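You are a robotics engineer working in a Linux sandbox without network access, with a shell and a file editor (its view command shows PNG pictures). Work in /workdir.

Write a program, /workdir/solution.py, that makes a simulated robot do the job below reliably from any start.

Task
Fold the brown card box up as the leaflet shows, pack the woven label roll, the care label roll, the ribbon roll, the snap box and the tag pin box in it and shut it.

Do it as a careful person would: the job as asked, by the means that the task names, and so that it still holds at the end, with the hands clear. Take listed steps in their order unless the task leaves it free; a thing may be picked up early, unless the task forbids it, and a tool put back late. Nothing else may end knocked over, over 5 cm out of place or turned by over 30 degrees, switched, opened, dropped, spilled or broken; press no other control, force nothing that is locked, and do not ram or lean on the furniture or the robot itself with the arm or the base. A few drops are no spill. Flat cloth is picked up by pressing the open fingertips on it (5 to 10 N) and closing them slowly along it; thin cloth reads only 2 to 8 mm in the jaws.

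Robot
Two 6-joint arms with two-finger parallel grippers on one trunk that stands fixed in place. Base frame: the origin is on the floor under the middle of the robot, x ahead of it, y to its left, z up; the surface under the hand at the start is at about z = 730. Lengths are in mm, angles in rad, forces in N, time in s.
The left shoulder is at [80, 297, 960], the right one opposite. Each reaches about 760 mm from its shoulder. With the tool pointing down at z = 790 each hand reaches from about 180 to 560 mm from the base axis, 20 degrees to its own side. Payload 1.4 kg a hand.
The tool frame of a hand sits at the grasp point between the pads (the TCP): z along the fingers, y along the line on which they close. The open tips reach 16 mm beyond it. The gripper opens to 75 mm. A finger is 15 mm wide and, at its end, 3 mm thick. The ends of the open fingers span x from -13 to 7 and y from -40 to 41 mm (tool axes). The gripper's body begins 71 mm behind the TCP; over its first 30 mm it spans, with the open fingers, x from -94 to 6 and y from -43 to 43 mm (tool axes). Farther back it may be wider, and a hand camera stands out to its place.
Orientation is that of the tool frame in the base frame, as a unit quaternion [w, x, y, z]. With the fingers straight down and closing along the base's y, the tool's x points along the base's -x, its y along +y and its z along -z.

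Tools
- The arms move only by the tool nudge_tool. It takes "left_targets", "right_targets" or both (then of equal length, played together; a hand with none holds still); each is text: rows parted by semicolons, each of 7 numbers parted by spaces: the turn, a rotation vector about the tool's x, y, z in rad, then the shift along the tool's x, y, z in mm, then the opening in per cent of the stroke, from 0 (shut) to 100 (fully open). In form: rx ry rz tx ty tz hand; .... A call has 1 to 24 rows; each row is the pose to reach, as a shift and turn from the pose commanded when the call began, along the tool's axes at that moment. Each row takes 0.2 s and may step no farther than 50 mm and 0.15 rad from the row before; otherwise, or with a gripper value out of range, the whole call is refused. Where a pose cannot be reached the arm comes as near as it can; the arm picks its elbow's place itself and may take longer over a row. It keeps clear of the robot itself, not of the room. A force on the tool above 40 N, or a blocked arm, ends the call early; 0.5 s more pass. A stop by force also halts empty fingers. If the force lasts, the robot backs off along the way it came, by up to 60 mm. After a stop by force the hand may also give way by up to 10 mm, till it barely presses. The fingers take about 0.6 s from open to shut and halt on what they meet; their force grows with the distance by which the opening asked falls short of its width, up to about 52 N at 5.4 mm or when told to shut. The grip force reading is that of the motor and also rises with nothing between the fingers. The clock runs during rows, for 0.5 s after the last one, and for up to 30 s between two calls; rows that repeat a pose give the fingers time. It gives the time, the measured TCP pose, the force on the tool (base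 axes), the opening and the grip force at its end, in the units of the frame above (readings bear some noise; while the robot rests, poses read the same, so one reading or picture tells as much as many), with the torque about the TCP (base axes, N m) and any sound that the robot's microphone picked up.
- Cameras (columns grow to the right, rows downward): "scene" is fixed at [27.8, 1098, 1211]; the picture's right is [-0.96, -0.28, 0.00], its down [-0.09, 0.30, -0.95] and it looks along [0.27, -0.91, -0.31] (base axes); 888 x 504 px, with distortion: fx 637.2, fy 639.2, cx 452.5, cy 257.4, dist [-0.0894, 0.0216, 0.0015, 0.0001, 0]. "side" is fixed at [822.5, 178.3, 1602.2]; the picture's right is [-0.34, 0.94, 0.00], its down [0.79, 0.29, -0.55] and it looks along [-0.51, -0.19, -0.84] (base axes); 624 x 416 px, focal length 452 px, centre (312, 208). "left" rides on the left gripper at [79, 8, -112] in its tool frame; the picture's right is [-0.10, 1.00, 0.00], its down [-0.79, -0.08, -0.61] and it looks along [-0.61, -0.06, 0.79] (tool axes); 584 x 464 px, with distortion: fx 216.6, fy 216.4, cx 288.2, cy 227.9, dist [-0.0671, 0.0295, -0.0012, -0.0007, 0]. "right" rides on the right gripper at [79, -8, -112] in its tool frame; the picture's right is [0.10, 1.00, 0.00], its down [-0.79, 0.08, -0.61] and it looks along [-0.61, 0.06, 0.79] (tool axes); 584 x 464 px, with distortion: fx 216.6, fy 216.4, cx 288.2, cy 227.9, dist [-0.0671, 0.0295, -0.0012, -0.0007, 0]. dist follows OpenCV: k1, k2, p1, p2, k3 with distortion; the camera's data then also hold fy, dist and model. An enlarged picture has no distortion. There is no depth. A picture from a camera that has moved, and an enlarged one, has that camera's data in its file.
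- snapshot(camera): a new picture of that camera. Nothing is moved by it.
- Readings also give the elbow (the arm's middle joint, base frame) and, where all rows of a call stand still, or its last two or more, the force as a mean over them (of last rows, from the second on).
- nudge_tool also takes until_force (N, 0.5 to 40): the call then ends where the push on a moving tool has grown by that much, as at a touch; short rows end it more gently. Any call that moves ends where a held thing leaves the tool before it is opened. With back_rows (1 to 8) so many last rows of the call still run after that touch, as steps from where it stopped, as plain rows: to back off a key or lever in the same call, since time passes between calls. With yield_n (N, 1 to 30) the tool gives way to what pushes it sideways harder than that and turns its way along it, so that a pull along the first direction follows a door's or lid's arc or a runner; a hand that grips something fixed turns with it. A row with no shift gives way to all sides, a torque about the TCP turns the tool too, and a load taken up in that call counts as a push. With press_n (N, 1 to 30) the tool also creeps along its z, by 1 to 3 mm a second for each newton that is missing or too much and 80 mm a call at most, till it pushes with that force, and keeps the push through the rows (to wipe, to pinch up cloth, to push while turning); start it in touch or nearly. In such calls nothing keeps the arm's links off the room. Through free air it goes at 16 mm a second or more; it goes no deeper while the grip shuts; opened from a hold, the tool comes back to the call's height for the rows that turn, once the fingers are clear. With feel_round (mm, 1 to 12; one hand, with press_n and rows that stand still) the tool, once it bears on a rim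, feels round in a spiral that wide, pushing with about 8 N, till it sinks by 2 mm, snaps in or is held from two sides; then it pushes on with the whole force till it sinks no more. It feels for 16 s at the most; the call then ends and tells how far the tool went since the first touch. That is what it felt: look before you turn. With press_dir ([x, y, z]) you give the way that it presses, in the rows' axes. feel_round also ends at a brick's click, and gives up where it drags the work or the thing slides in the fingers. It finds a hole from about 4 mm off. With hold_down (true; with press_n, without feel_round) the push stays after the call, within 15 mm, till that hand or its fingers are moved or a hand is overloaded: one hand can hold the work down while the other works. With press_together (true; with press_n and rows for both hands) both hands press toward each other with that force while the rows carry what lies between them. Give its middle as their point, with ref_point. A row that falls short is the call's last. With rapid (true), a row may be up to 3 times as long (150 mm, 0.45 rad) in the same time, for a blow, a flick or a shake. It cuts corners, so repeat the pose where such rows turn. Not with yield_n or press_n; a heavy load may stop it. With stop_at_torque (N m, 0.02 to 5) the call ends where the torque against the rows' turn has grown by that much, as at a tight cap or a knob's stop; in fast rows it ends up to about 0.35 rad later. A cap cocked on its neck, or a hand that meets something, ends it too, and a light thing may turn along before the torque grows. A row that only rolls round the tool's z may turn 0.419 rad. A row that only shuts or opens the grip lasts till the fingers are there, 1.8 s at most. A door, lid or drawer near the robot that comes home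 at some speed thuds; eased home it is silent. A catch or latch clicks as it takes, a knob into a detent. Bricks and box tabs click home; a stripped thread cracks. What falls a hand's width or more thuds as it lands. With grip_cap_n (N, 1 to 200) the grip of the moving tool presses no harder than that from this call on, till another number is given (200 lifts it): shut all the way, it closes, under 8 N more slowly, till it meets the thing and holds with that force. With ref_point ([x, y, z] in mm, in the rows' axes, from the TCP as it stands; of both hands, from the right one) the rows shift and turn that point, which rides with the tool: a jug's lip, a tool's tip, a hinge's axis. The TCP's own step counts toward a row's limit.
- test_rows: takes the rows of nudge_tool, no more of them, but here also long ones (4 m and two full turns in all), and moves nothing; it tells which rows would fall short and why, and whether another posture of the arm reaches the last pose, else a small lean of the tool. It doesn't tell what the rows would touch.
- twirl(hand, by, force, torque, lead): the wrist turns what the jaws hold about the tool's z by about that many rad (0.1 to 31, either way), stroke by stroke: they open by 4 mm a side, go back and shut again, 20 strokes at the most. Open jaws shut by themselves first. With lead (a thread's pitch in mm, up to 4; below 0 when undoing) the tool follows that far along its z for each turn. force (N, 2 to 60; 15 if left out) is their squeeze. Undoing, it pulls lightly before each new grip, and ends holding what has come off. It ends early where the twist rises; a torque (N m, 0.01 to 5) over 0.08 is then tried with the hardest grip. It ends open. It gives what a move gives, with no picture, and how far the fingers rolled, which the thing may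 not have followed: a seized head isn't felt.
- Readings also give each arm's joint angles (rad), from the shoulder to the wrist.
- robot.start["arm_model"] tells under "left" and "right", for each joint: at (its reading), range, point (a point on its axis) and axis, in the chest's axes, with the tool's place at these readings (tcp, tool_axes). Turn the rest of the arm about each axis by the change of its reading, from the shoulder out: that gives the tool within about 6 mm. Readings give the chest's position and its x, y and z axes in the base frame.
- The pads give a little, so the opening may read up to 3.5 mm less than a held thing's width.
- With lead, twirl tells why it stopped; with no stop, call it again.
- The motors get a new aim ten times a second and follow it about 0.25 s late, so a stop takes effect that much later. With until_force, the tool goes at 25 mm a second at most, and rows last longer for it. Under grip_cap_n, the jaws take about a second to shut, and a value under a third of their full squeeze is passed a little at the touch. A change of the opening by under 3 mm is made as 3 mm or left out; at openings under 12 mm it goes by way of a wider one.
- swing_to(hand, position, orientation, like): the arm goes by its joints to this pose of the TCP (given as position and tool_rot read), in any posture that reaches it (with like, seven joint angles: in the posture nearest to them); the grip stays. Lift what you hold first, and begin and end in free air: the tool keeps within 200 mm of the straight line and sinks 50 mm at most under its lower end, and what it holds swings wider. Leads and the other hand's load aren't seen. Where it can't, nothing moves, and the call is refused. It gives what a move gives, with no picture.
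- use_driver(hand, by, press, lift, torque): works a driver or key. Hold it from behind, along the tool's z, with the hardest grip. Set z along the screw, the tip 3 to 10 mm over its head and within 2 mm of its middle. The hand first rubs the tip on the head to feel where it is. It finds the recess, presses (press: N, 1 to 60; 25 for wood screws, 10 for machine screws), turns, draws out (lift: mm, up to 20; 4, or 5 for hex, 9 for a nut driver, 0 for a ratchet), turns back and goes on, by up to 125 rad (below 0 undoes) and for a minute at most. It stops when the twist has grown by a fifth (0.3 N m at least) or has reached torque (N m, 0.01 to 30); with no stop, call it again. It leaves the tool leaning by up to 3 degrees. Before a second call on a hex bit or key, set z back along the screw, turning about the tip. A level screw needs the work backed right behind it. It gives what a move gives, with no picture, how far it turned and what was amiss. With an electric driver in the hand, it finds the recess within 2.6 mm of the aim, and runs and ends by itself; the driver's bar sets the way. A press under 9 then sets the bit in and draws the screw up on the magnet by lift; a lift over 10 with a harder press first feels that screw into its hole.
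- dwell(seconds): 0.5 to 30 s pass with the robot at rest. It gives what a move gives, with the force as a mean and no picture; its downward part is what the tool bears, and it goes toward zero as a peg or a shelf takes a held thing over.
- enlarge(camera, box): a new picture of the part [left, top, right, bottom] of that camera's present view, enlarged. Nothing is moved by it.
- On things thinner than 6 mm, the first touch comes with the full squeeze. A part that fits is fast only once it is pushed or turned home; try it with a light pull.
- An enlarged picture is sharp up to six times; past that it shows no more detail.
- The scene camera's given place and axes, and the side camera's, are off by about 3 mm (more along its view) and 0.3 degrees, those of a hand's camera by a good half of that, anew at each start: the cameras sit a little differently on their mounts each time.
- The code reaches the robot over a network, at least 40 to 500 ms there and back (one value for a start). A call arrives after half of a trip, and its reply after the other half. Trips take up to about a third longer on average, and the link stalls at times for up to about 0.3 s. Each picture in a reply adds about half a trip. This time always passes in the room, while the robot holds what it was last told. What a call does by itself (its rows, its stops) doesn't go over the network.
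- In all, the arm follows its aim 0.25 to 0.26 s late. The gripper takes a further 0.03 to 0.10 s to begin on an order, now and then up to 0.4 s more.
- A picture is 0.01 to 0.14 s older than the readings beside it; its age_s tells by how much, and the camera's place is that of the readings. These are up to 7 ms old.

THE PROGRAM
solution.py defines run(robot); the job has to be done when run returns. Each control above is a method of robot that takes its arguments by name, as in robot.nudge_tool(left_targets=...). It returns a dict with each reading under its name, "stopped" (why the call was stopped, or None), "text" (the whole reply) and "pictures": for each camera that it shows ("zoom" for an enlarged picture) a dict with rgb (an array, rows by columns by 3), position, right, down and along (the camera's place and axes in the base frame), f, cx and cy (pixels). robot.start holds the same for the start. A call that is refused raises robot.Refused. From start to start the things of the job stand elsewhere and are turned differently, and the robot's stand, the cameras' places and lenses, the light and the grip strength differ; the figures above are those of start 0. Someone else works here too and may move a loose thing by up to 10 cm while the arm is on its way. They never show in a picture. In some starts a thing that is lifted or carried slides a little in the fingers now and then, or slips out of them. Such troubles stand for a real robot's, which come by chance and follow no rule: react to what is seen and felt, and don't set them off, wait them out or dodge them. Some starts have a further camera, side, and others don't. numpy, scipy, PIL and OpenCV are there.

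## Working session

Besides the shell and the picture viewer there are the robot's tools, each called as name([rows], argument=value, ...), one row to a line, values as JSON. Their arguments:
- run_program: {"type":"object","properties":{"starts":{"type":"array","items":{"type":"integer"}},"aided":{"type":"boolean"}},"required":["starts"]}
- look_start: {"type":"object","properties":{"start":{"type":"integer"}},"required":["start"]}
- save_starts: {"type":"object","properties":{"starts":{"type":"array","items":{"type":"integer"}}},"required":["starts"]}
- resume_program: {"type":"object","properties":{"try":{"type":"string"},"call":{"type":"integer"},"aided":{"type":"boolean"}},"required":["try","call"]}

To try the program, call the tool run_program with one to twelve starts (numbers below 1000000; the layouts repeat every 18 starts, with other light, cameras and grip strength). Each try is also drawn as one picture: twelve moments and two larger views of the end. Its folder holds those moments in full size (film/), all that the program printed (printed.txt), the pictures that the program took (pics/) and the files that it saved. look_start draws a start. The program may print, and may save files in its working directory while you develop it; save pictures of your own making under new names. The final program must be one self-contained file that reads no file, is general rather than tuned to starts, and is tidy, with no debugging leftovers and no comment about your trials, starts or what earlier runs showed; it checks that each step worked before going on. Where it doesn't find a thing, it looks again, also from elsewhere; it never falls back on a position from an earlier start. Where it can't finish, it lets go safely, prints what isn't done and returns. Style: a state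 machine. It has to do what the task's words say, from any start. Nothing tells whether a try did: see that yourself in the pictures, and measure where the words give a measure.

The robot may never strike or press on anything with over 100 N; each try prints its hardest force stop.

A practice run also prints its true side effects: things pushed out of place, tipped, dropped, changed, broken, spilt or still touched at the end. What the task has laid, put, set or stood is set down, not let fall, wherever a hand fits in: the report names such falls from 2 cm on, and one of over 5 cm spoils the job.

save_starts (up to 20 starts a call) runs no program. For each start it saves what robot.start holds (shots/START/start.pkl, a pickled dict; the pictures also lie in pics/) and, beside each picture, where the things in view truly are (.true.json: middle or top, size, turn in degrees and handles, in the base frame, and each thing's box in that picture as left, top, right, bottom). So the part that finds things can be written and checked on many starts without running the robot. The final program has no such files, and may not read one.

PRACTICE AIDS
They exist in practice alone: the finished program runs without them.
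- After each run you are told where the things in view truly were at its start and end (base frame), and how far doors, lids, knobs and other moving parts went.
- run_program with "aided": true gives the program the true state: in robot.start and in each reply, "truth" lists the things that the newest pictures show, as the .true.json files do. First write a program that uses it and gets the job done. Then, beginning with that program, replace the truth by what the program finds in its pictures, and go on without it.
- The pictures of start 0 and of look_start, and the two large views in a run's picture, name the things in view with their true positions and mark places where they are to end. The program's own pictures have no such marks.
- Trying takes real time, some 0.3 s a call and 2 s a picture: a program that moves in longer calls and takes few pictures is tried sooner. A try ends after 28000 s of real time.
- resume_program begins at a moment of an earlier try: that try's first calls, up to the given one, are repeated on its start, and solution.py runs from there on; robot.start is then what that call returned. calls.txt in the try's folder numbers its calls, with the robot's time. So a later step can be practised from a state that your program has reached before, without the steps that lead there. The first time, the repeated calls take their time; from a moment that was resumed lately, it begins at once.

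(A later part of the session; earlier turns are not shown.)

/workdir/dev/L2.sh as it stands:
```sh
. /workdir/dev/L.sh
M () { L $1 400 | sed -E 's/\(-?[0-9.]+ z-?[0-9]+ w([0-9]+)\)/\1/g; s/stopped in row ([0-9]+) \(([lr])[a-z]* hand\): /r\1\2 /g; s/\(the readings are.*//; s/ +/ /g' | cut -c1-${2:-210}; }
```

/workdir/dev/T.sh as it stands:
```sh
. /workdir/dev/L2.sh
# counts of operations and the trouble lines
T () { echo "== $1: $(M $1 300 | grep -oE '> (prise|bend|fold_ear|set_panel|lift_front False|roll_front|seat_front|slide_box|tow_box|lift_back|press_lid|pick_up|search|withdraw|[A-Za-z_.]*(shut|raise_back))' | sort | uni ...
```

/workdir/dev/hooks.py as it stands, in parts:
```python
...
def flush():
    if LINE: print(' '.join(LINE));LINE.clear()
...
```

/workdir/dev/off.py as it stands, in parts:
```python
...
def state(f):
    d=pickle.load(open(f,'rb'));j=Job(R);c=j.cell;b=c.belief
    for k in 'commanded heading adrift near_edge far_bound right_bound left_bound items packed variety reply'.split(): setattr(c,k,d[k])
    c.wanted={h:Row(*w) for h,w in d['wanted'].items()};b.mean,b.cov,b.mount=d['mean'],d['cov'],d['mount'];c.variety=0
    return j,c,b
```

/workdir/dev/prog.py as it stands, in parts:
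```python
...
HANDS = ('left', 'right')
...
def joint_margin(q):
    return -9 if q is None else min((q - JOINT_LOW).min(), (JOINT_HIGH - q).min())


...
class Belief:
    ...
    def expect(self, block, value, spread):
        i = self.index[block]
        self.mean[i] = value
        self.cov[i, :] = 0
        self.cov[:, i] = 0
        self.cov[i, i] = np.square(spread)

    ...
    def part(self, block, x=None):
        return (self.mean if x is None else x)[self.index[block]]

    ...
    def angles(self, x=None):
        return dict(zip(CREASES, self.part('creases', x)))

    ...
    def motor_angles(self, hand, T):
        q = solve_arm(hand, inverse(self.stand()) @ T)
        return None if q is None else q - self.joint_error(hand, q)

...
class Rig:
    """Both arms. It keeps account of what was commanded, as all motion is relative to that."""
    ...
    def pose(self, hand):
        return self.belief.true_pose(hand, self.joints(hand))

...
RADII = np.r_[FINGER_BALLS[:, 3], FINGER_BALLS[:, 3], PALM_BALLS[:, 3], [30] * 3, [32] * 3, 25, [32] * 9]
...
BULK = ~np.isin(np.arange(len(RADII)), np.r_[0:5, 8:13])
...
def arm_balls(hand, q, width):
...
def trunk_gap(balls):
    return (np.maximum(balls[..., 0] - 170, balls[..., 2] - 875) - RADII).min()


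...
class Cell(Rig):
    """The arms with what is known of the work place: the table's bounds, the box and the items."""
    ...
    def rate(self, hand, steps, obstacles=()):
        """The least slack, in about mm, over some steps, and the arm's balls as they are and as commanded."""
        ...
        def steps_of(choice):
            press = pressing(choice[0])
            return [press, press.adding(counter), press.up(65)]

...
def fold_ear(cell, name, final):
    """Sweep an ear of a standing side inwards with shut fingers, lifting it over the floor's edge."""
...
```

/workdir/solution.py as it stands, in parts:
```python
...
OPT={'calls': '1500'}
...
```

```bash
cd /workdir; grep -n "^def \|^class \|^    def " src/6_folding.py | head -70; awk '/^def bend/,/^def lift_front/' src/6_folding.py
```

```text
8:def grips(stations,leans=LEANS,tilts=(0,)): return[Grip(*values) for values in product(stations,leans,(1,-1),tilts)]
9:def grip_cost(grip): return 80*grip.lean**2+abs(grip.station)/15
10:def finger(crease,grip,x,z,force=None,width=0,tilt=0,outer=False):
20:def astride(crease,grip,angle,depth,width,offset=0):
26:def slide_box(cell,goal):
31:    def way(choice,start,end,n):
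34:    def key_steps(choice):
69:def tow_box(cell,goal):
72:    def at(grip,pose,width): return astride(box_frame(pose)@wall,grip,90,41,width,3)
73:    def key_steps(grip): return[step for pose in(start,goal) for step in(at(grip,pose,34),at(grip,pose,34).up(50))]
83:def prise(cell,name):
87:    def stand(grip,tilt,width,jaws,press=0,share=0,z=HALF_CARD):
91:    def key_steps(grip): return[stand(grip,-2,OPEN,OPEN,PRESS,0.2),stand(grip,12,62,62,PRESS),stand(grip,-2,OPEN,OPEN,z=55)]
112:def bend(cell,name,final):
116:    def at(grip,x,z,force=None):
118:    def heave(grip,angle):
122:    def arc(grip,angle):
129:    def angle_at(point):
132:    def flat(grip,angle=165,force=24,slant=14):
134:    def key_steps(grip):
160:def sprung_back(angle): return 0.6*(angle-10)
161:def swing(cell,hand,hold_down,crease,run_up,arc,angle_at,angle,final):
164:    def directions(angle):
178:def fold_ear(cell,name,final):
183:    def contact(choice,angle,crease):
192:    def at(choice,angle,force=0,gap=0):
196:    def key_steps(choice):
217:def set_panel(cell,name,to,leave):
220:    def key_steps(grip):
226:    def at(angle,width,down=0): return astride(crease,grip,angle,depth,width).adding(-down*UP)
231:def plan_front(cell,key_steps,rows,counter):
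236:def lift_front(cell,fully):
239:    def at(grip,x,z,force=None): return finger(crease,grip,x,z,force,60,-0.12,outer=True)
240:    def chord(grip,angle,push):
242:    def arc(grip,angle):
244:    def key_steps(grip): return[at(grip,span,0,(-7,0)),arc(grip,90) if fully else chord(grip,25,shove),at(grip,span+8,60)]
260:def front_point(angles,depth,offset=0):
265:def roll_front(cell):
271:    def at(grip,z,force=None,width=52,tilt=0,x=2.5):
274:    def pinch(grip,z,width,down=0,lean=0.08): return at(grip,z,(0,-down),max(width,9),-lean)._replace(width=width)
275:    def on_inner(grip,angles,force):
277:    def way_up(grip):
283:    def near_top(grip,z,down,width=26): return at(grip,z,(-3,-down),width,0.55)
284:    def key_steps(grip):
308:def seat_front(cell):
311:    def seat(choice):
314:    def key_steps(choice): return[seat(choice),seat(choice).up(45)]
320:def lift_back(cell):
323:    def at(choice,angle,width=0):
329:    def key_steps(choice): return[at(choice,0,30),at(choice,highest,30),at(choice,0,30).up(50)]
343:def press_lid(cell):
350:def lid_point(back,lid,depth,offset=HALF_CARD):
356:class Lid:
358:    def __init__(self,cell):
361:    def push(self,grip,back,lid,moment,gap=0,more=(0,0)):
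370:    def rise(self,grip):
373:    def tuck(self,grip,lid,flap,gap=0):
378:    def hold_down(self,grip,force=20):
381:    def take_up(self,shutting):
399:    def raise_back(self):
405:    def shut(self):
def bend(cell,name,final):
    """Push a prised panel over to an angle, or flat on its parent, while the other hand holds the box."""
    belief=cell.belief;crease=belief.crease(name);depth,moment,stations=LEAVES[name]
    bite=7.5 if name in SIDES else 10;reach=depth-bite;first=max(0,belief.angle(name));width=OPEN if first<40 else 50;flatten=final>150
    def at(grip,x,z,force=None):
        return finger(crease,grip,x,z,force,width,-np.interp(x/depth,[0.4,0.9],[0.12,grip.tilt]),outer=True)
    def heave(grip,angle):
        """While the panel is low, it is friction on its edge that takes it up."""
        c,s=cos_sin(angle);push=np.interp(angle,[15,35],[1.6,1.2]);lift=(min(1,(angle-first+2)/14)-push*s)/c
        return at(grip,depth*c,low+depth*(s-cos_sin(first)[1]),moment/depth*np.array([-push,lift]))
    def arc(grip,angle):
        m=moment*(1 if first<25 else np.clip((angle-first+15)/(0.67*first+25),0.1,1));c,s=cos_sin(angle)
        if angle<90:
            push=m*np.interp(angle,[10,50,78,90],[1.45/depth,1/depth,0.8/depth,0.8/reach])
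            return at(grip,depth*c+HALF_CARD*s,min(depth*s-min(bite,9),reach),(-push,0.3*m/depth*c))
        push=m/reach*np.interp(angle,[90,120,150],[0.82,0.7,0.3])
        return at(grip,reach*c+HALF_CARD*s,reach*s-HALF_CARD*c,(-push,m/reach*c))
    def angle_at(point):
        x,_,z=apply(inverse(crease),point)
        return np.degrees(np.arccos(min(1,(x-1.2)/depth)) if x>1.2 else np.arctan2(max(z,1),x)+HALF_CARD/reach)
    def flat(grip,angle=165,force=24,slant=14):
        c,s=cos_sin(slant);return arc(grip,angle).slack().adding(force*(1 if name in SIDES else 0.8)*crease[:3,:3]@[-s,0,-c])
    def key_steps(grip):
        return[heave(grip,first) if first<25 else at(grip,outside,low,(-7,0)),arc(grip,100),at(grip,10,85),flat(grip) if flatten else arc(grip,final+25)]
    c,s=cos_sin(first);outside,low=max(0,depth*c)+9,-HALF_CARD if first<25 else min(depth*s-bite-2,reach-1)
    moving=[NAMES[i] for i in CARRIED[name]];obstacles=cell.obstacles(skip=moving)
    choices=grips(stations,tilts=(0.12,0.2) if first<25 else(0.12,))
    workers=cell.options(choices,key_steps,lambda grip:grip_cost(grip)-25*grip.tilt,obstacles)
    if name=='flap': spots={(x,y):(170-y)/2 for x in(-55,-30,0,30,55) for y in(130,150,170)}
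    else:
        sideways={-50:0,50:0,**({-85:12,85:12} if name in SIDES else{})}
        spots={tuple(apply(inverse(belief.box())@crease,[-x,y,0])[:2]):cost for x in(95,130,165) for y,cost in sideways.items()}
    helpers=cell.holders(spots,obstacles,moment/depth*crease[:3,0],cost_of=spots.get)
    worker,helper,_=cell.team(workers,helpers);hand,grip=worker.hand,worker.choice
    hold_down=cell.approach(hand,at(grip,outside,low),pressing(helper.choice[0]));crease=belief.crease(name)
    cell.descend(hand,[at(grip,outside,low+8*(first<25))],hold_down);run_up=[]
    if first<25:
        crease=raised(crease,cell.touch_down(hand,at(grip,outside,low)))
        shove=[at(grip,outside-9,low,(-part*moment/depth,-2.5)) for part in(0.5,1,1.6,1.6)]
        cell.braced(hand,shove[:2],hold_down,speed=30);run_up=shove[2:]+[heave(grip,angle) for angle in np.arange(first,36,2.5)]
    target=min(final,122 if name in SIDES else 145);angle=swing(cell,hand,hold_down,crease,run_up,lambda angle:arc(grip,angle),angle_at,max(first,35),target)
    away=[at(grip,0,depth+8 if angle>110 else reach),at(grip,30,depth+5),at(grip,30,85)]
    if flatten and angle>target-15:
        presses=[flat(grip,133,8,40)]*(name in SIDES)+[flat(grip,143,12,27),flat(grip,150,23,21),flat(grip,165,24,13)]
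        cell.braced(hand,presses,hold_down,speed=12,hold=5);angle=168
        away=[at(grip,-reach,6),at(grip,-0.6*reach,reach)]+away
    cell.braced(hand,away,hold_down);cell.let_go(OTHER[hand])
    belief.expect(name,max(first,sprung_back(angle)),6)
def sprung_back(angle): return 0.6*(angle-10)
def swing(cell,hand,hold_down,crease,run_up,arc,angle_at,angle,final):
    """Swing a panel along an arc, pushing the harder the more it lags. Returns the angle that it reached."""
    extra=np.zeros(2);goal=angle
    def directions(angle):
        c,s=cos_sin(max(angle,75));return crease[:3,:3]@np.array([[-s,c],[0,0],[c,s]])
    for _ in range(int((final-angle)/20)+7):
        previous,goal=goal,min(final,max(angle+20,goal-5))
        way=np.linspace(max(min(previous,goal),angle),goal,4)[1:]
        cell.braced(hand,run_up+[arc(a).adding(directions(a)@extra) for a in way],hold_down,speed=60);run_up=[]
        step=arc(goal);point=cell.reached(hand,step);angle=angle_at(point)
        if angle>final-7: break
        axes=directions((angle+goal)/2);give=axes.T@compliance(hand,cell.joints(hand),point)@axes
        change=np.linalg.solve(give,axes.T@(step.point-point))*[1,0.5*(angle>35)]
        extra=np.clip(extra+change,[-6,-2.5],[6,2.5])
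    return angle
"# Points on the shut fingers, from the middle of their tips."
SHUT_FINGERS=np.array([(6-t*(12+0.85*d),y*(1.5+0.14*d),-d) for d in range(0,57,8) for t in(0,0.25,0.5,0.75,1) for y in(1,-1)])
def fold_ear(cell,name,final):
    """Sweep an ear of a standing side inwards with shut fingers, lifting it over the floor's edge."""
    belief=cell.belief;crease=belief.crease(name);depth=58 if 'front' in name else 52;reach=depth-11
    sx,sy=(1 if 'right' in name else -1),(-1 if 'front' in name else 1)
    upright=belief.crease(name,{PANELS[name].parent:90});first=belief.angle(name)
    def contact(choice,angle,crease):
        """Rotation and tip of the hand, the ear's normal, how the push would tip the side, and its lever."""
        R=rot_z(choice[1]*np.radians(angle)*sx*sy)@choice[0];c,s=cos_sin(angle)
        outward,normal=crease[:3,:3]@[c,0,s],crease[:3,:3]@[-s,0,c];up=np.sign(crease[2,1])*crease[:3,1]
        points=SHUT_FINGERS@R.T;lever,lead,height=reach+points@outward,points@normal,11+points@up
        touching=(lever<depth+2)&(height<46-np.maximum(0,lever-depth+20)/2)
        front=lead[touching].max();touching&=lead>front-0.7
        tip=crease[:3,3]+reach*outward-12*up-normal*(front+HALF_CARD);tip[2]=max(tip[2],TABLE+11)
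        return R,tip,normal,c*(height/np.maximum(lever,5))[touching].max(),lever[touching].min()
    def at(choice,angle,force=0,gap=0):
        R,tip,normal=contact(choice,angle,crease)[:3];lift=np.interp(angle,[45,100,115,150],[0,1,1,0])*UP
        tip=tip-gap*normal+14*lift
        return Step(frame(R,tip-16*R[:,2]),0,force*(normal+0.8*lift),tip)
    def key_steps(choice):
        start=at(choice,first,gap=9).slack();return[start,at(choice,70).slack(),at(choice,115).slack(),at(choice,final,2.5),start.up(60)]
    obstacles=cell.obstacles(skip=[name]);workers=[]
    for hand in HANDS:
        choices=[]
        for out,side,roll,follow in product((-0.15,0,0.2,0.4,0.6,0.8),(-0.4,-0.2,0,0.2,0.4),0.45*np.arange(-4,5),(0,0.4,0.8)):
            choice=(leaning(hand,apply(crease,[25,0,25]),out,side,roll)[:3,:3],follow)
            tipping=max(contact(choice,angle,upright)[3] for angle in(10,30,50))
            lever=tipping<0.8 and min(contact(choice,angle,crease)[4] for angle in(80,110,final))
            if lever>20: choices.append((*choice,4*abs(out)+6*abs(side)+35*tipping+0.3*(reach-lever)))
        workers+=cell.options(choices,key_steps,lambda choice:choice[2],obstacles,[hand])
    spots=[(-40*sx,-35*sy),(0,-35*sy),(-40*sx,0)]
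    if sy<0 or belief.angle('front')<5: spots+=[(x*sx,150 if sy<0 else -95) for x in(0,-50)]
    worker,helper,_=cell.team(sorted(workers,key=lambda option:-option.value),cell.holders(spots,cell.obstacles()))
    hand,choice=worker.hand,worker.choice
    hold_down=cell.approach(hand,at(choice,first,gap=9),pressing(helper.choice[0]));crease=belief.crease(name)
    cell.descend(hand,[at(choice,first,gap=9)],hold_down)
    stages=[[at(choice,angle,2) for angle in angles] for angles in(np.linspace(first,100,14),np.linspace(110,final,4))]
    cell.follow(hand,stages,tolerance=7,most=5,tries=2,speed=50);cell.stay(hand,2)
    cell.move(hand,[at(choice,115,1),at(choice,85),at(choice,55),at(choice,55).up(60)]);cell.let_go(OTHER[hand])
    belief.expect(name,sprung_back(final+5),6);belief.loosen(PANELS[name].parent,4)
def set_panel(cell,name,to,leave):
    """Take a standing panel by its faces, tilt it to one angle and leave it at another."""
    belief=cell.belief;crease=belief.crease(name);first=np.clip(belief.angle(name),75,100);depth=LEAVES[name].depth-19
    def key_steps(grip):
        start=astride(crease,grip,first,depth,34);return[start,astride(crease,grip,to,depth,3),start.up(55)]
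    choices=grips(LEAVES[name].stations,(-0.5,-0.25,0,0.25,0.5))
    plan=cell.best(cell.options(choices,key_steps,lambda grip:30*grip.lean**2+abs(grip.station)/10,cell.obstacles(skip=[name])))
    hand,grip=plan.hand,plan.choice
    cell.approach(hand,astride(crease,grip,first,depth,34),height=55);crease=belief.crease(name)
    def at(angle,width,down=0): return astride(crease,grip,angle,depth,width).adding(-down*UP)
    cell.move(hand,[at(first,34)],hold=1)
    cell.move(hand,[at(first,0)]*4+[at(to,0,2)]*3,150,grip_cap_n=20)
    cell.move(hand,[at(leave,0,1)]*2+[at(leave,30)]*3+[at(leave,30).up(60)],100)
    belief.expect(name,leave-2,3);belief.loosen('box',[6,6,0.03])
def plan_front(cell,key_steps,rows,counter):
    crease=cell.belief.crease('front');obstacles=cell.obstacles(skip=FRONT_WALL)
    workers=cell.options(grips((-15,0,15)),key_steps,lambda grip:abs(grip.station)/5+120*abs(grip.lean),obstacles)
    worker,helper,_=cell.team(workers,cell.holders(product((-35,0,35),rows),obstacles,counter*crease[:3,0]))
    return worker.hand,worker.choice,pressing(helper.choice[0])
def lift_front(cell,fully):
```

```bash
cd /workdir; cat dev/off.py | head -30; cat > /tmp/q1.py <<'EOF'
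import sys;sys.path.insert(0,'/workdir/dev')
from off import *
EOF
sed -n '232,254p' runs/131_start59/calls.txt | tr '\n' ';'; sed -n '214,232p' src/5_cell.py
```

```text
"""offline helpers: state(file) -> Job with that state; plan-only by raising at approach"""
from mload import *
class Halt(BaseException): pass
def state(f):
    d=pickle.load(open(f,'rb'));j=Job(R);c=j.cell;b=c.belief
    for k in 'commanded heading adrift near_edge far_bound right_bound left_bound items packed variety reply'.split(): setattr(c,k,d[k])
    c.wanted={h:Row(*w) for h,w in d['wanted'].items()};b.mean,b.cov,b.mount=d['mean'],d['cov'],d['mount'];c.variety=0
    return j,c,b
232 416.2 s nudge_tool;233 416.4 s snapshot;234 416.7 s snapshot;235 423.6 s nudge_tool;236 424.5 s nudge_tool;237 424.8 s snapshot;238 426.4 s nudge_tool;239 430.4 s nudge_tool;240 434.1 s nudge_tool;241 435.0 s nudge_tool;242 437.4 s nudge_tool;243 438.6 s nudge_tool;244 439.7 s nudge_tool;245 442.9 s nudge_tool;246 445.2 s nudge_tool;247 446.2 s swing_to;248 447.3 s swing_to;249 449.3 s nudge_tool;250 450.2 s nudge_tool;251 450.4 s snapshot;252 450.8 s snapshot;253 458.0 s nudge_tool;254 458.9 s nudge_tool;    def look(self,*hands):
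        """Check the box's pose with hovering hands' cameras just before they go down."""
        before=self.belief.box();self.play({hand:[self.wanted[hand]] for hand in hands})
        pictures=[self.snapshot(hand) for hand in hands]
        if all(self.settle_on(pictures,ignored=ignored)<0.55 for ignored in((),CARRIED['back'])): raise Trouble('the box does not look as expected')
        distance,angle=apart(before,self.belief.box())
        if distance>14 or angle>0.08: raise Moved('the box has moved')
    def approach(self,hand,first,hold_down=None,height=60):
        """Hover over a first step and over the spot to hold down, and look. Returns that spot, corrected."""
        before=self.belief.box();helper=None if hold_down is None else hold_down.up(65)
        self.travel({hand:first.up(height),OTHER[hand]:helper});self.look(hand)
        return hold_down and hold_down._replace(pose=self.belief.box()@inverse(before)@hold_down.pose)
    def descend(self,hand,steps,hold_down,counter=np.zeros(3)):
        """The worker goes to its steps while the helper comes down and presses."""
        down=[hold_down.up(3),hold_down.slack(),hold_down.adding(counter)]
        self.move_both({hand:steps,OTHER[hand]:down},75,hold=1)
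    def viewpoint(self,hand,tip,lean):
        """A pose to look from, with the fingers leaning ahead (a tangent) by lean or as much as they must."""
        for ahead in np.arange(lean,1.3,0.1):
```

```bash
cd /workdir/dev; cat > /tmp/q1.py <<'EOF'
import sys;sys.path.insert(0,'/workdir/dev')
from off import *
import mload
G=mload.__dict__ if 'fold_ear' in mload.__dict__ else globals()
j,c,b=state('/workdir/runs/131_start59/s0234.pkl')
print(b.part('box'),b.angles())
def team(w,h):
    r=Cell._team(w,h);W=r[0];print('  slack %.0f value %.0f'%(W.slack,W.value),W.hand,np.round(W.choice[1:],1),'z axis',W.choice[0][:,2].round(2),'x',W.choice[0][:,0].round(2),'helper %.0f gap %.0f'%(r[1].slack,r[2]));raise Halt
Cell._team=Cell.team;Cell.team=staticmethod(team)
_opt=Cell.options
def options(s,choices,steps_of,cost_of,obstacles,hands=HANDS,alone=0):
    o=_opt(s,choices,steps_of,cost_of,obstacles,hands,alone)
    if o and len(steps_of(o[0].choice))==5 and VERB:
        for x in o[:1]:
            for st in steps_of(x.choice):
                q=b.motor_angles(x.hand,st.pose);arm=arm_balls(x.hand,q,0)
                print('   ',x.hand,'%.0f'%s.rate(x.hand,[st],obstacles)[0],'q',q.round(2),'margin %.2f'%joint_margin(q),'trunk %.0f'%trunk_gap(arm),'obst %.0f'%(cdist(arm[BULK],obstacles).min(1)-RADII[BULK]).min())
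    return o
Cell.options=options
VERB=True
try: fold_ear(c,'right front ear',158)
except Halt: pass
VERB=False
i=b.slices['box'] if hasattr(b,'slices') else None
for pose in((362,50,190),(372,42,185),(372,42,180),(372,25,185),(385,42,185),(385,42,180),(385,25,185),(395,30,184),(400,25,184)):
    b.expect('box',np.array([pose[0],pose[1],np.radians(pose[2])]),[1,1,0.01]);print(pose,end='')
    try: fold_ear(c,'right front ear',158)
    except Halt: pass
    except Trouble as t: print(t)
EOF
python3 /tmp/q1.py
```

```text
[362.00179895  47.63729452   3.31777475] {'right side': np.float64(83.17328129190568), 'left side': np.float64(73.0704824420671), 'right front ear': np.float64(-39.786238247660634), 'left front ear': np.float64(88.1294577685307), 'right back ear': np.float64(96.17947670340861), 'left back ear': np.float64(90.00806641416494), 'front': np.float64(0.059525317741158434), 'top': np.float64(-0.018093414747818566), 'inner': np.float64(-0.02050764967761928), 'back': np.float64(0.04521834033206308), 'lid': np.float64(0.00454757242399296), 'right wing': np.float64(0.01800822741678433), 'left wing': np.float64(0.04561524987413882), 'flap': np.float64(-0.08112326707025197)}
    left -6 q [0.78 0.49 2.32 0.44 1.34 1.57] margin 0.49 trunk -1 obst 8
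    left 25 q [0.39 0.63 1.99 0.71 1.41 1.18] margin 0.82 trunk 83 obst 40
    left 25 q [0.47 0.67 1.85 0.79 1.39 1.26] margin 0.74 trunk 96 obst 23
    left 25 q [0.57 0.72 1.85 0.73 1.38 1.36] margin 0.70 trunk 81 obst 17
    left -5 q [0.78 0.29 2.27 0.69 1.34 1.57] margin 0.49 trunk -0 obst 59
    right -7 q [ 1.16  1.11  1.09  1.1   1.22 -0.28] margin 0.43 trunk -2 obst 19
    right 2 q [0.94 1.34 0.58 1.17 1.15 0.3 ] margin 0.36 trunk 70 obst 36
    right 25 q [0.83 1.   1.22 0.78 1.15 0.53] margin 0.75 trunk 64 obst 27
    right 20 q [0.79 0.79 1.72 0.39 1.19 0.81] margin 1.15 trunk 29 obst 35
    right -7 q [ 1.16  1.02  1.03  1.26  1.22 -0.28] margin 0.28 trunk -2 obst 73
  slack -6 value -36 left [ 0. 21.] z axis [-0.24 -0.06 -0.97] x [-0.76 -0.61  0.22] helper 25 gap 50
(362, 50, 190)  slack -4 value -37 left [ 0.  24.9] z axis [-0.34 -0.2  -0.92] x [-0.71 -0.58  0.39] helper 25 gap 73
(372, 42, 185)  slack 1 value -19 left [ 0.8 17.4] z axis [-0.23 -0.07 -0.97] x [-0.73 -0.64  0.22] helper 25 gap 40
(372, 42, 180)  slack 15 value -9 left [ 0.  23.6] z axis [-0.22 -0.3  -0.93] x [-0.33 -0.87  0.36] helper 25 gap 84
(372, 25, 185)  slack 5 value -25 left [ 0.  30.3] z axis [-0.24 -0.05 -0.97] x [-0.42 -0.89  0.15] helper 25 gap 59
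(385, 42, 185)  slack 10 value -11 left [ 0.4 20.6] z axis [-0.23 -0.07 -0.97] x [-0.72 -0.66  0.22] helper 25 gap 35
(385, 42, 180)  slack 25 value 2 left [ 0.  23.5] z axis [-0.21 -0.31 -0.93] x [-0.3  -0.88  0.36] helper 25 gap 85
(385, 25, 185)  slack 11 value -14 left [ 0.  24.2] z axis [-0.23 -0.29 -0.93] x [-0.37 -0.86  0.36] helper 25 gap 87
(395, 30, 184)  slack 20 value -0 left [ 0.4 20.5] z axis [-0.23 -0.07 -0.97] x [-0.72 -0.66  0.22] helper 25 gap 33
(400, 25, 184)  slack 23 value 2 left [ 0.4 20.5] z axis [-0.23 -0.07 -0.97] x [-0.72 -0.65  0.22] helper 25 gap 33
```

```bash
cd /workdir; python3 build.py dev calls=240 resume=/workdir/runs/131_start59/s0234.pkl trace=rs,rfe split=4 cam=scene low=120 hands=2
```

```text
3572 lines; long: []
```

resume_program(try="131_start59", call=234, aided=true)

```text
start 59: the program ran to its end; ended at 459 s after 41 calls; force stops 0; side effects: none; picture: runs/132_start59/film.png
truly, at the start (base frame, mm): brown card box middle [327.0, 156.0, 731.0], turned 165.0 degrees; woven label roll middle [448.0, -174.0, 739.0], turned -93.0 degrees; brown card box inside top [327.0, 154.0, 733.0], turned 165.0 degrees; care label roll middle [504.0, -13.0, 740.0], turned 75.0 degrees; ribbon roll middle [549.0, 77.0, 738.0], turned 100.0 degrees; snap box middle [524.0, 168.0, 740.0], turned 53.0 degrees; tag pin box middle [537.0, 280.0, 740.0], turned 174.0 degrees; brown card box front wall middle [350.0, 242.0, 731.0], turned to -0.0 degrees (shut 90.0, open 0.0); brown card box wall top middle [356.0, 267.0, 731.0], turned to -0.0 degrees (shut 90.0, open 0.0); brown card box lid middle [283.0, -12.0, 731.0], turned to -0.0 degrees (shut 90.0, open 0.0); brown card box lid flap middle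 [263.0, -89.0, 731.0], turned to 0.0 degrees (shut 90.0, open 0.0); brown card box inner wall middle [363.0, 292.0, 731.0], turned to 0.0 degrees (shut 90.0, open 0.0); brown card box right front ear middle [235.0, 275.0, 731.0], turned to -0.0 degrees (shut 90.0, open 0.0); brown card box right lid wing middle [177.0, 13.0, 731.0], turned to 0.0 degrees (shut 90.0, open 0.0); brown card box right side middle [212.0, 186.0, 731.0], turned to 0.0 degrees (shut 90.0, open 0.0); brown card box left lid wing middle [387.0, -42.0, 731.0], turned to 0.0 degrees (shut 90.0, open 0.0)
truly, at the end (base frame, mm): brown card box middle [439.0, 27.0, 731.0], turned -175.0 degrees; woven label roll middle [319.0, -360.0, 739.0], turned -93.0 degrees; brown card box inside top [439.0, 25.0, 733.0], turned -175.0 degrees; care label roll middle [380.0, -310.0, 740.0], turned 46.0 degrees; ribbon roll middle [561.0, -252.0, 738.0], turned 67.0 degrees; snap box middle [488.0, -298.0, 740.0], turned 0.0 degrees; tag pin box middle [537.0, 280.0, 740.0], turned 174.0 degrees; brown card box right back ear middle [354.0, -41.0, 765.0], turned to 95.5 degrees (shut 90.0, open 0.0); brown card box right front ear middle [319.0, 109.0, 748.0], turned to -5.6 degrees (shut 90.0, open 0.0); brown card box inner wall middle [427.0, 167.0, 733.0], turned to 0.1 degrees (shut 90.0, open 0.0); brown card box wall top middle [429.0, 142.0, 732.0], turned to 0.6 degrees (shut 90.0, open 0.0); brown card box front wall middle [431.0, 116.0, 732.0], turned to 0.5 degrees (shut 90.0, open 0.0); brown card box back wall middle [446.0, -62.0, 731.0], turned to 0.0 degrees (shut 90.0, open 0.0); brown card box right lid wing middle [345.0, -157.0, 732.0], turned to 0.4 degrees (shut 90.0, open 0.0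); brown card box right side middle [329.0, 18.0, 750.0], turned to 53.0 degrees (shut 90.0, open 0.0); brown card box lid middle [453.0, -146.0, 732.0], turned to 0.0 degrees (shut 90.0, open 0.0)
truly, parts that move: brown card box front wall turns from 90 (shut) to 0 (open) degrees: -0 at the start, -0.1 to 3.9 on the way, 0.5 at the end; brown card box wall top turns from 90 (shut) to 0 (open) degrees: -0 at the start, -0.1 to 0.6 on the way, 0.6 at the end; brown card box lid turns from 90 (shut) to 0 (open) degrees: -0 at the start, -0.2 to 1.7 on the way, 0 at the end; brown card box lid flap turns from 90 (shut) to 0 (open) degrees: 0 at the start, 0 to 0.3 on the way, 0.2 at the end; brown card box inner wall turns from 90 (shut) to 0 (open) degrees: 0 at the start, 0 to 0.2 on the way, 0.1 at the end; brown card box right front ear turns from 90 (shut) to 0 (open) degrees: -0 at the start, -78.8 to 3.6 on the way, -5.6 at the end; brown card box right lid wing turns from 90 (shut) to 0 (open) degrees: 0 at the start, 0 to 0.5 on the way, 0.4 at the end; brown card box right side turns from 90 (shut) to 0 (open) degrees: 0 at the start, 0 to 161 on the way, 53 at the end
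```

```bash
cd /workdir; cut -c1-200 runs/132_start59/printed.txt | head -16; P=runs/132_start59/pics; ls $P | grep png | tail -24 | tr '\n' ' '; ls runs/132_start59/film
```

```text
[234]
> fold_ear right front ear 158 L s-6 (R,0,21) R s25 ([388 -100 749 z 0.0 0.0],0) gap50
   235 rs=83 rfe=-40 | l 189,-58,70 want 184,-52,69 w0 g0 F0,0,0 m-1,2,-2 | r -1,152,66 want 0,150,66 w0 g0 F0,0,0 m-4,-1,-0
   237 rs=83 rfe=-40 | l 186,-53,70 want 184,-52,69 w0 g0 F0,0,0 m-2,3,-0
LOOK@239 0.989 (0.989) [-10.   -6.   -0.7] SHORT@240 5
   240 rs=83 rfe=-40 | l 186,-53,38 want 184,-52,9 w0 g0 F0,0,0 m-1,0,1 | r 3,154,28 want 0,150,1 w0 g0 F0,0,-22 m-0,0,2
   242 rs=83 rfe=-40 | l 168,-75,36 want 178,-77,9 w0 g0 F-2,-1,0 m-1,3,-2
   244 rs=83 rfe=-40 | l 149,-94,35 want 161,-98,9 w0 g0 F-2,-0,0 m-0,3,-1
   246 rs=82 rfe=-26 | l 123,-105,36 want 137,-113,9 w0 g0 F-2,0,0 m3,-1,0
   248 rs=91 rfe=4 | l 91,-108,39 want 103,-115,10 w0 g0 F-2,1,0 m3,-1,2
   250 rs=92 rfe=-0 | l 63,-98,41 want 78,-108,14 w0 g0 F-1,1,0 m3,-2,0
   252 rs=89 rfe=-10 | l 48,-83,48 want 62,-94,20 w0 g0 F-1,2,1 m1,-2,1
   254 rs=89 rfe=-10 | l 46,-62,58 want 53,-77,26 w0 g0 F-0,2,1 m3,-2,1
   256 rs=89 rfe=-10 | l 51,-48,63 want 51,-62,31 w0 g0 F0,2,2 m3,-3,1
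   258 rs=89 rfe=-10 | l 51,-51,57 want 51,-62,31 w0 g0 F1,2,-5 m-0,0,0
   260 rs=72 rfe=-12 | l 68,-51,42 want 56,-42,26 w0 g0 F3,1,-13 m2,-3,6
275_right.png 277_scene.png 279_scene.png 280_left.png 282_scene.png 284_scene.png 286_scene.png 288_scene.png 290_scene.png 292_scene.png 294_scene.png 296_scene.png 298_scene.png 300_scene.png 302_scene.png 304_scene.png 306_scene.png 308_scene.png 315_left.png 316_right.png 00_0s.png
01_36s.png
02_77s.png
03_116s.png
04_172s.png
05_239s.png
06_335s.png
07_423s.png
08_434s.png
09_440s.png
10_445s.png
11_459s.png
```

```bash
cd /workdir; cat > dev/x_text.py <<'EOF'
_call2=Rig.call
def call2(s,name,**k):
    r=_call2(s,name,**k)
    if 'short' in r['text']:
        flush();print('TEXT',COUNT[0],r['stopped'],'rows',[len(v.split(';')) for a,v in k.items() if a.endswith('targets')],'|',[l for l in r['text'].split('\n') if not re.match(r'(left|right|chest|t:)',l) or 'short' in l])
        if 'halt' in OPT: raise Stop
    return r
Rig.call=call2
EOF
python3 build.py dev calls=240 resume=/workdir/runs/131_start59/s0234.pkl extra=x_text.py halt=1; . dev/T.sh; for r in runs/12[0-9]_* runs/131*; do [ -f $r/offs.npy ] && M $r 700 | grep "SHORT" | sed -E "s#^#$(basename $r) #; s/LOOK@[0-9]+ [0-9.]+ \([^)]*\)//" | cut -c1-190; done
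```

```text
3572 lines; long: []
126_start38 [491]> prise flap R s24 (0,0,-1,0) 75 75 56 56 55 SHORT@502 0 75 23 0 0 = True
126_start38 [517]> prise flap R s25 (-55,0,-1,0) 75 74 61 59 58 SHORT@528 0 74 38 0 0 = True
126_start39 [496]> prise flap R s25 (-25,0,-1,0) 74 74 63 57 55 SHORT@507 0 75 37 14 0 = True
126_start41 > bend left side 170 L s21 (25,-0.15,1,0.12) R s25 gap32  SHORT@210 6 372,44,186 ls=82/82 lfe=-8/-8 lbe=-8/-8
126_start43 [396]> prise flap R s25 (0,0,-1,0) 75 74 65 58 56 SHORT@407 0 74 39 1 0 = True
126_start44 [476]> prise flap R s25 (0,0,-1,0) 75 75 62 59 58 SHORT@487 0 75 10 0 0 = True
126_start45 [411]> prise flap R s25 (0,0,-1,0)  75 75 61 60 59 SHORT@422 0 75 9 0 0 = True
128_start48 [472]> prise flap R s25 (-25,0,-1,0)  75 75 61 59 58 SHORT@483 0 75 39 16 0 = True
128_start66 [405]> prise flap R s25 (-25,0,-1,0)  75 75 62 60 58 75 59 59 57 SHORT@420 0 = True
131_start56 [459]> prise flap R s23 (0,0,-1,0) 75 75 58 58 56 SHORT@470 0 75 27 0 0 = True
131_start57 [463]> prise flap R s25 (0,0,-1,0) 75 74 62 58 56 75 63 55 53 SHORT@478 0 = True
131_start59 [234]> fold_ear right front ear 158 L s-6 (R,0,21) R s25 gap50  SHORT@238 5 438,38,185 [-8 -6.7 -1 ] rs=57/57 rfe=-7/-6 rbe=96/96
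131_start61 [409]> prise flap R s25 (0,0,-1,0) 75 75 58 57 56 SHORT@420 0 75 35 16 0 = True
131_start63 [404]> prise flap R s25 (0,0,-1,0)  75 75 59 57 56 SHORT@415 0 75 38 12 0 = True
131_start83 [445]> bend right wing 170 L s5 (26,-0.15,-1,0.2) R s22 gap37  SHORT@460 25
131_start84 [475]> prise flap R s25 (-25,0,-1,0) 75 75 57 56 55 SHORT@486 0 75 42 0 0 = True
```

resume_program(try="131_start59", call=234)

```text
start 59: the program ran to its end; ended at 425 s after 4 calls; force stops 0; side effects: none; picture: runs/133_start59/film.png
truly, at the start (base frame, mm): brown card box middle [327.0, 156.0, 731.0], turned 165.0 degrees; woven label roll middle [448.0, -174.0, 739.0], turned -93.0 degrees; brown card box inside top [327.0, 154.0, 733.0], turned 165.0 degrees; care label roll middle [504.0, -13.0, 740.0], turned 75.0 degrees; ribbon roll middle [549.0, 77.0, 738.0], turned 100.0 degrees; snap box middle [524.0, 168.0, 740.0], turned 53.0 degrees; tag pin box middle [537.0, 280.0, 740.0], turned 174.0 degrees; brown card box front wall middle [350.0, 242.0, 731.0], turned to -0.0 degrees (shut 90.0, open 0.0); brown card box wall top middle [356.0, 267.0, 731.0], turned to -0.0 degrees (shut 90.0, open 0.0); brown card box lid middle [283.0, -12.0, 731.0], turned to -0.0 degrees (shut 90.0, open 0.0); brown card box lid flap middle [263.0, -89.0, 731.0], turned to 0.0 degrees (shut 90.0, open 0.0); brown card box inner wall middle [363.0, 292.0, 731.0], turned to 0.0 degrees (shut 90.0, open 0.0); brown card box right front ear middle [235.0, 275.0, 731.0], turned to -0.0 degrees (shut 90.0, open 0.0); brown card box right lid wing middle [177.0, 13.0, 731.0], turned to 0.0 degrees (shut 90.0, open 0.0); brown card box right side middle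 [212.0, 186.0, 731.0], turned to 0.0 degrees (shut 90.0, open 0.0); brown card box left lid wing middle [387.0, -42.0, 731.0], turned to 0.0 degrees (shut 90.0, open 0.0)
truly, at the end (base frame, mm): brown card box middle [370.0, 55.0, 732.0], turned -169.0 degrees; brown card box inside top [370.0, 53.0, 733.0], turned -169.0 degrees; care label roll middle [380.0, -310.0, 740.0], turned 46.0 degrees; ribbon roll middle [561.0, -252.0, 738.0], turned 67.0 degrees; snap box middle [488.0, -298.0, 740.0], turned 0.0 degrees; tag pin box middle [537.0, 280.0, 740.0], turned 174.0 degrees; brown card box lid middle [402.0, -116.0, 731.0], turned to 0.1 degrees (shut 90.0, open 0.0); brown card box back wall middle [387.0, -33.0, 732.0], turned to -0.1 degrees (shut 90.0, open 0.0); brown card box right front ear middle [238.0, 116.0, 751.0], turned to -40.0 degrees (shut 90.0, open 0.0); brown card box right side middle [272.0, 36.0, 754.0], turned to 82.6 degrees (shut 90.0, open 0.0); brown card box lid flap middle [417.0, -194.0, 732.0], turned to 0.2 degrees (shut 90.0, open 0.0); brown card box right lid wing middle [296.0, -139.0, 732.0], turned to 0.4 degrees (shut 90.0, open 0.0); brown card box left lid wing middle [510.0, -98.0, 732.0], turned to 0.5 degrees (shut 90.0, open 0.0); brown card box right back ear middle [308.0, -19.0, 757.0], turned to 95.7 degrees (shut 90.0, open 0.0); brown card box left back ear middle [459.0, 7.0, 761.0], turned to 88.5 degrees (shut 90.0, open 0.0); brown card box left side middle [471.0, 74.0, 753.0], turned to 72.5 degrees (shut 90.0, open 0.0)
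truly, parts that move: brown card box front wall turns from 90 (shut) to 0 (open) degrees: -0 at the start, -0 to -0 on the way, 0 at the end; brown card box wall top turns from 90 (shut) to 0 (open) degrees: -0 at the start, -0 to 0.6 on the way, 0.6 at the end; brown card box lid turns from 90 (shut) to 0 (open) degrees: -0 at the start, -0 to 0.1 on the way, 0.1 at the end; brown card box lid flap turns from 90 (shut) to 0 (open) degrees: 0 at the start, 0 to 0.2 on the way, 0.2 at the end; brown card box inner wall turns from 90 (shut) to 0 (open) degrees: 0 at the start, 0 to 0.1 on the way, 0.1 at the end; brown card box right front ear turns from 90 (shut) to 0 (open) degrees: -0 at the start, -40 to -0 on the way, -40 at the end; brown card box right lid wing turns from 90 (shut) to 0 (open) degrees: 0 at the start, 0 to 0.4 on the way, 0.4 at the end; brown card box right side turns from 90 (shut) to 0 (open) degrees: 0 at the start, 0 to 82.6 on the way, 82.6 at the end
```

```bash
cd /workdir; cut -c1-900 runs/133_start59/printed.txt | head -6
```

```text
[234]
> fold_ear right front ear 158 L s-6 (R,0,21) R s25 ([388 -100 749 z 0.0 0.0],0) gap50 SHORT@238 13
TEXT 238 None rows [11, 11] | ["left hand out of reach, approached as far as the arm can: row 4 (row 4: the arm would meet the robot's body; short by 13.0 mm and 0.0 rad)"]
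stopped at 238
                                                                                                                                                                                                                                                                                                                                                                                                                                                                                                                                                                                                                                                                                                                                                                                                                                                                                                                                    
```

```bash
cd /workdir; awk '/^def prise/,/^def bend/' src/6_folding.py; sed -n '1,25p' src/6_folding.py; python3 build.py dev calls=480 resume=/workdir/runs/131_start56/s0459.pkl extra=x_text.py
```

```text
def prise(cell,name):
    """Break a flat panel's crease: one finger stands on its parent, the other lifts the panel's edge."""
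    belief=cell.belief;crease=belief.crease(name);depth,_,stations=LEAVES[name]
    inset=min(25,66-depth);pinch=13 if name in SIDES else 15 if name in WINGS else 18;pivot=11
    def stand(grip,tilt,width,jaws,press=0,share=0,z=HALF_CARD):
        step=finger(crease,grip,-inset,z,(-min(4,pinch/4) if press and not jaws else 0,-press),width,np.tan(np.radians(tilt)))
        point=apply(crease,[share*width-inset,grip.station+6*np.sign(grip.lean),0])
        return step._replace(width=jaws,point=point)
    def key_steps(grip): return[stand(grip,-2,OPEN,OPEN,PRESS,0.2),stand(grip,12,62,62,PRESS),stand(grip,-2,OPEN,OPEN,z=55)]
    choices=grips(stations+(-48,48)*(name in SIDES),(-0.25,-0.15,-0.07,0,0.07,0.15,0.25))
    plan=cell.best(cell.options(choices,key_steps,lambda grip:abs(grip.station)/15+90*abs(grip.lean),cell.obstacles()))
    hand,grip=plan.hand,plan.choice;level=-2.6-cell.variety*cell.random.uniform(0,0.15)
    cell.approach(hand,stand(grip,level,OPEN,OPEN),height=55);crease=belief.crease(name)
    crease=cell.creep(hand,stand(grip,level,OPEN,OPEN,z=10))@crease
    cell.move(hand,[stand(grip,level,OPEN,OPEN),stand(grip,level,OPEN,OPEN,6,0.4)],40,hold=1)
    crease=belief.crease(name);cell.move(hand,[stand(grip,level,OPEN,OPEN,PRESS,0.4)],40,hold=1)
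    held=False
    for again in(True,False):
        cell.move(hand,[stand(grip,level,inset+depth,0,PRESS,0.45)],40,hold=4,grip_cap_n=9)
        cell.move(hand,[stand(grip,level,inset+depth,0,PRESS,0.2)],40,hold=1,grip_cap_n=pinch)
        caught=cell.opening(hand);inset=float(np.clip(caught-depth,15,38))
        rock=[stand(grip,tilt,caught-tilt/4,0,PRESS) for tilt in np.linspace(level,pivot,5)[1:]]
        cell.move(hand,rock,60,0.4,hold=2);holds=cell.opening(hand)>max(depth+3,caught-10);held|=holds
        opened=rock[-1]._replace(width=OPEN)
        if not(again and holds and inset<OPEN-depth-7): break
        cell.move(hand,[opened,stand(grip,pivot,OPEN,OPEN,PRESS),stand(grip,level,OPEN,OPEN,PRESS,0.4)],40,0.2,hold=1)
    away=[opened,opened._replace(force=opened.force/2),stand(grip,pivot,OPEN,OPEN,5),stand(grip,pivot,OPEN,OPEN,z=10),stand(grip,0,OPEN,OPEN,z=60)]
    cell.move(hand,away,90,0.4);belief.expect(name,7*held,5)
    return held
def bend(cell,name,final):
"§ Folding"
"# A grip says where along a crease a hand works, how it leans along the crease (a tangent), which of its two possible rolls it has, and how far it tilts to get under a panel's edge."
Grip=namedtuple('Grip','station lean roll tilt',defaults=[0])
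"# For a panel that is prised off the table: its depth, the moment that folds it (N mm), and the places along its crease to work at."
Leaf=namedtuple('Leaf','depth moment stations')
LEAVES={'right side':Leaf(45.2,250,(-25,0,25)),'left side':Leaf(45.2,250,(-25,0,25)),'right wing':Leaf(36.5,195,(0,13,26)),'left wing':Leaf(36.5,195,(0,-13,-26)),'flap':Leaf(36.7,230,(-55,-25,0,25,55))}
LEANS=(-0.3,-0.15,0,0.15,0.3)
def grips(stations,leans=LEANS,tilts=(0,)): return[Grip(*values) for values in product(stations,leans,(1,-1),tilts)]
def grip_cost(grip): return 80*grip.lean**2+abs(grip.station)/15
def finger(crease,grip,x,z,force=None,width=0,tilt=0,outer=False):
    """The step that puts one fingertip's inner edge at (x, z) in a crease's frame, pushing with force (x, z).

    The finger is the one nearer to the parent panel's middle, or else the outer one.
    """
    along=unit([tilt,grip.lean,-1]);closing=unit(np.array([1,0,0])-along*along[0])
    edge=np.array([x,grip.station,z+6*abs(grip.lean)]);centre=edge+closing*width/2*(-1 if outer else 1)
    pose=crease@axes_frame(grip.roll*closing,along,centre-16*along)
    force=None if force is None else crease[:3,:3]@[force[0],0,force[1]]
    return Step(pose,width,force,apply(crease,[x,grip.station,z]))
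def astride(crease,grip,angle,depth,width,offset=0):
    """The step with the jaws astride a panel that stands at an angle, the TCP at depth from its crease."""
    c,s=cos_sin(angle);normal=np.array([-s,0,c])
    centre=depth*np.array([c,0,s])+[0,grip.station,0]+offset*normal
    return Step(crease@axes_frame(grip.roll*normal,-unit([c,grip.lean,s]),centre),width)
LAG=np.array([7,7,0.05])
3572 lines; long: []
```

resume_program(try="131_start56", call=459)

```text
start 56: the program ran to its end; ended at 947 s after 45 calls; force stops 0; side effects: none; picture: runs/134_start56/film.png
truly, at the start (base frame, mm): brown card box middle [383.0, 56.0, 731.0], turned 179.0 degrees; woven label roll middle [649.0, -163.0, 739.0], turned -44.0 degrees; brown card box inside top [383.0, 55.0, 733.0], turned 179.0 degrees; care label roll middle [672.0, -25.0, 740.0], turned 43.0 degrees; ribbon roll middle [595.0, 93.0, 738.0], turned 7.0 degrees; snap box middle [587.0, 339.0, 740.0], turned -136.0 degrees; tag pin box middle [645.0, 163.0, 740.0], turned 81.0 degrees; brown card box wall top middle [385.0, 171.0, 731.0], turned to -0.0 degrees (shut 90.0, open 0.0); brown card box inner wall middle [386.0, 197.0, 731.0], turned to 0.0 degrees (shut 90.0, open 0.0); brown card box front wall middle [385.0, 146.0, 731.0], turned to -0.0 degrees (shut 90.0, open 0.0); brown card box right front ear middle [266.0, 151.0, 731.0], turned to -0.0 degrees (shut 90.0, open 0.0); brown card box right side middle [264.0, 59.0, 731.0], turned to 0.0 degrees (shut 90.0, open 0.0); brown card box left front ear middle [504.0, 145.0, 731.0], turned to -0.0 degrees (shut 90.0, open 0.0); brown card box right back ear middle [262.0, -30.0, 731.0], turned to 0.0 degrees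 (shut 90.0, open 0.0); brown card box right lid wing middle [270.0, -117.0, 731.0], turned to 0.0 degrees (shut 90.0, open 0.0); brown card box left side middle [502.0, 54.0, 731.0], turned to 0.0 degrees (shut 90.0, open 0.0)
truly, at the end (base frame, mm): brown card box middle [372.0, 98.0, 732.0], turned -179.0 degrees; woven label roll middle [649.0, -163.0, 739.0], turned -44.0 degrees; brown card box inside top [372.0, 97.0, 733.0], turned -179.0 degrees; care label roll middle [672.0, -25.0, 740.0], turned 43.0 degrees; ribbon roll middle [595.0, 93.0, 738.0], turned 7.0 degrees; snap box middle [587.0, 339.0, 740.0], turned -136.0 degrees; tag pin box middle [645.0, 163.0, 740.0], turned 81.0 degrees; brown card box wall top middle [371.0, 162.0, 777.0], turned to 87.9 degrees (shut 90.0, open 0.0); brown card box inner wall middle [371.0, 158.0, 755.0], turned to 91.2 degrees (shut 90.0, open 0.0); brown card box front wall middle [371.0, 165.0, 754.0], turned to 89.3 degrees (shut 90.0, open 0.0); brown card box lid flap middle [377.0, -148.0, 745.0], turned to 49.9 degrees (shut 90.0, open 0.0); brown card box right front ear middle [303.0, 160.0, 754.0], turned to 89.6 degrees (shut 90.0, open 0.0); brown card box left front ear middle [439.0, 163.0, 754.0], turned to 89.6 degrees (shut 90.0, open 0.0); brown card box right side middle [275.0, 96.0, 754.0], turned to 89.5 degrees (shut 90.0, open 0.0); brown card box right back ear middle [302.0, 34.0, 754.0], turned to 90.7 degrees (shut 90.0, open 0.0); brown card box left side middle [469.0, 100.0, 754.0], turned to 89.1 degrees (shut 90.0, open 0.0)
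truly, parts that move: brown card box wall top turns from 90 (shut) to 0 (open) degrees: -0 at the start, -0.9 to 98.6 on the way, 87.9 at the end; brown card box inner wall turns from 90 (shut) to 0 (open) degrees: 0 at the start, -0.7 to 111.6 on the way, 91.2 at the end; brown card box front wall turns from 90 (shut) to 0 (open) degrees: -0 at the start, -0.2 to 92.2 on the way, 89.3 at the end; brown card box right front ear turns from 90 (shut) to 0 (open) degrees: -0 at the start, -26.9 to 167.8 on the way, 89.6 at the end; brown card box right side turns from 90 (shut) to 0 (open) degrees: 0 at the start, 0 to 149 on the way, 89.5 at the end; brown card box left front ear turns from 90 (shut) to 0 (open) degrees: -0 at the start, -22.1 to 161 on the way, 89.6 at the end; brown card box right back ear turns from 90 (shut) to 0 (open) degrees: 0 at the start, -27 to 166.9 on the way, 90.7 at the end; brown card box right lid wing turns from 90 (shut) to 0 (open) degrees: 0 at the start, 0 to 172 on the way, 97.1 at the end
```

```bash
cd /workdir; cut -c1-600 runs/134_start56/printed.txt | head -6; sed -n '462,476p' runs/134_start56/calls.txt | tr '\n' ';'
```

```text
[459]
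> prise flap R s23 (0,0,-1,0) (0.1 z-1 w75) (0.5 z-1 w75) (0.1 z-1 w59) (0.2 z-1 w58) (-0.3 z-1 w57) SHORT@470 0
TEXT 470 None rows [10] | ["right hand out of reach, approached as far as the arm can: row 1 (row 1: the arm can't take that pose from this posture; short by 0.0 mm and 0.052 rad)"]
(14.5 z10 w75) (16.0 z5 w38) (13.6 z1 w0) (15.8 z-1 w0) = True
[474]
> tow_box [382.   92.    3.1] L s25 (0,0,-1,0) LOOK@478 0.906 (0.582,0.906) None
462 866.4 s snapshot;463 868.4 s nudge_tool;464 869.6 s nudge_tool;465 871.2 s nudge_tool;466 872.8 s nudge_tool;467 874.8 s nudge_tool;468 876.0 s nudge_tool;469 878.0 s nudge_tool;470 879.7 s nudge_tool;471 881.8 s nudge_tool;472 883.8 s nudge_tool;473 886.0 s nudge_tool;474 889.2 s nudge_tool;475 890.5 s swing_to;476 893.0 s nudge_tool;
```

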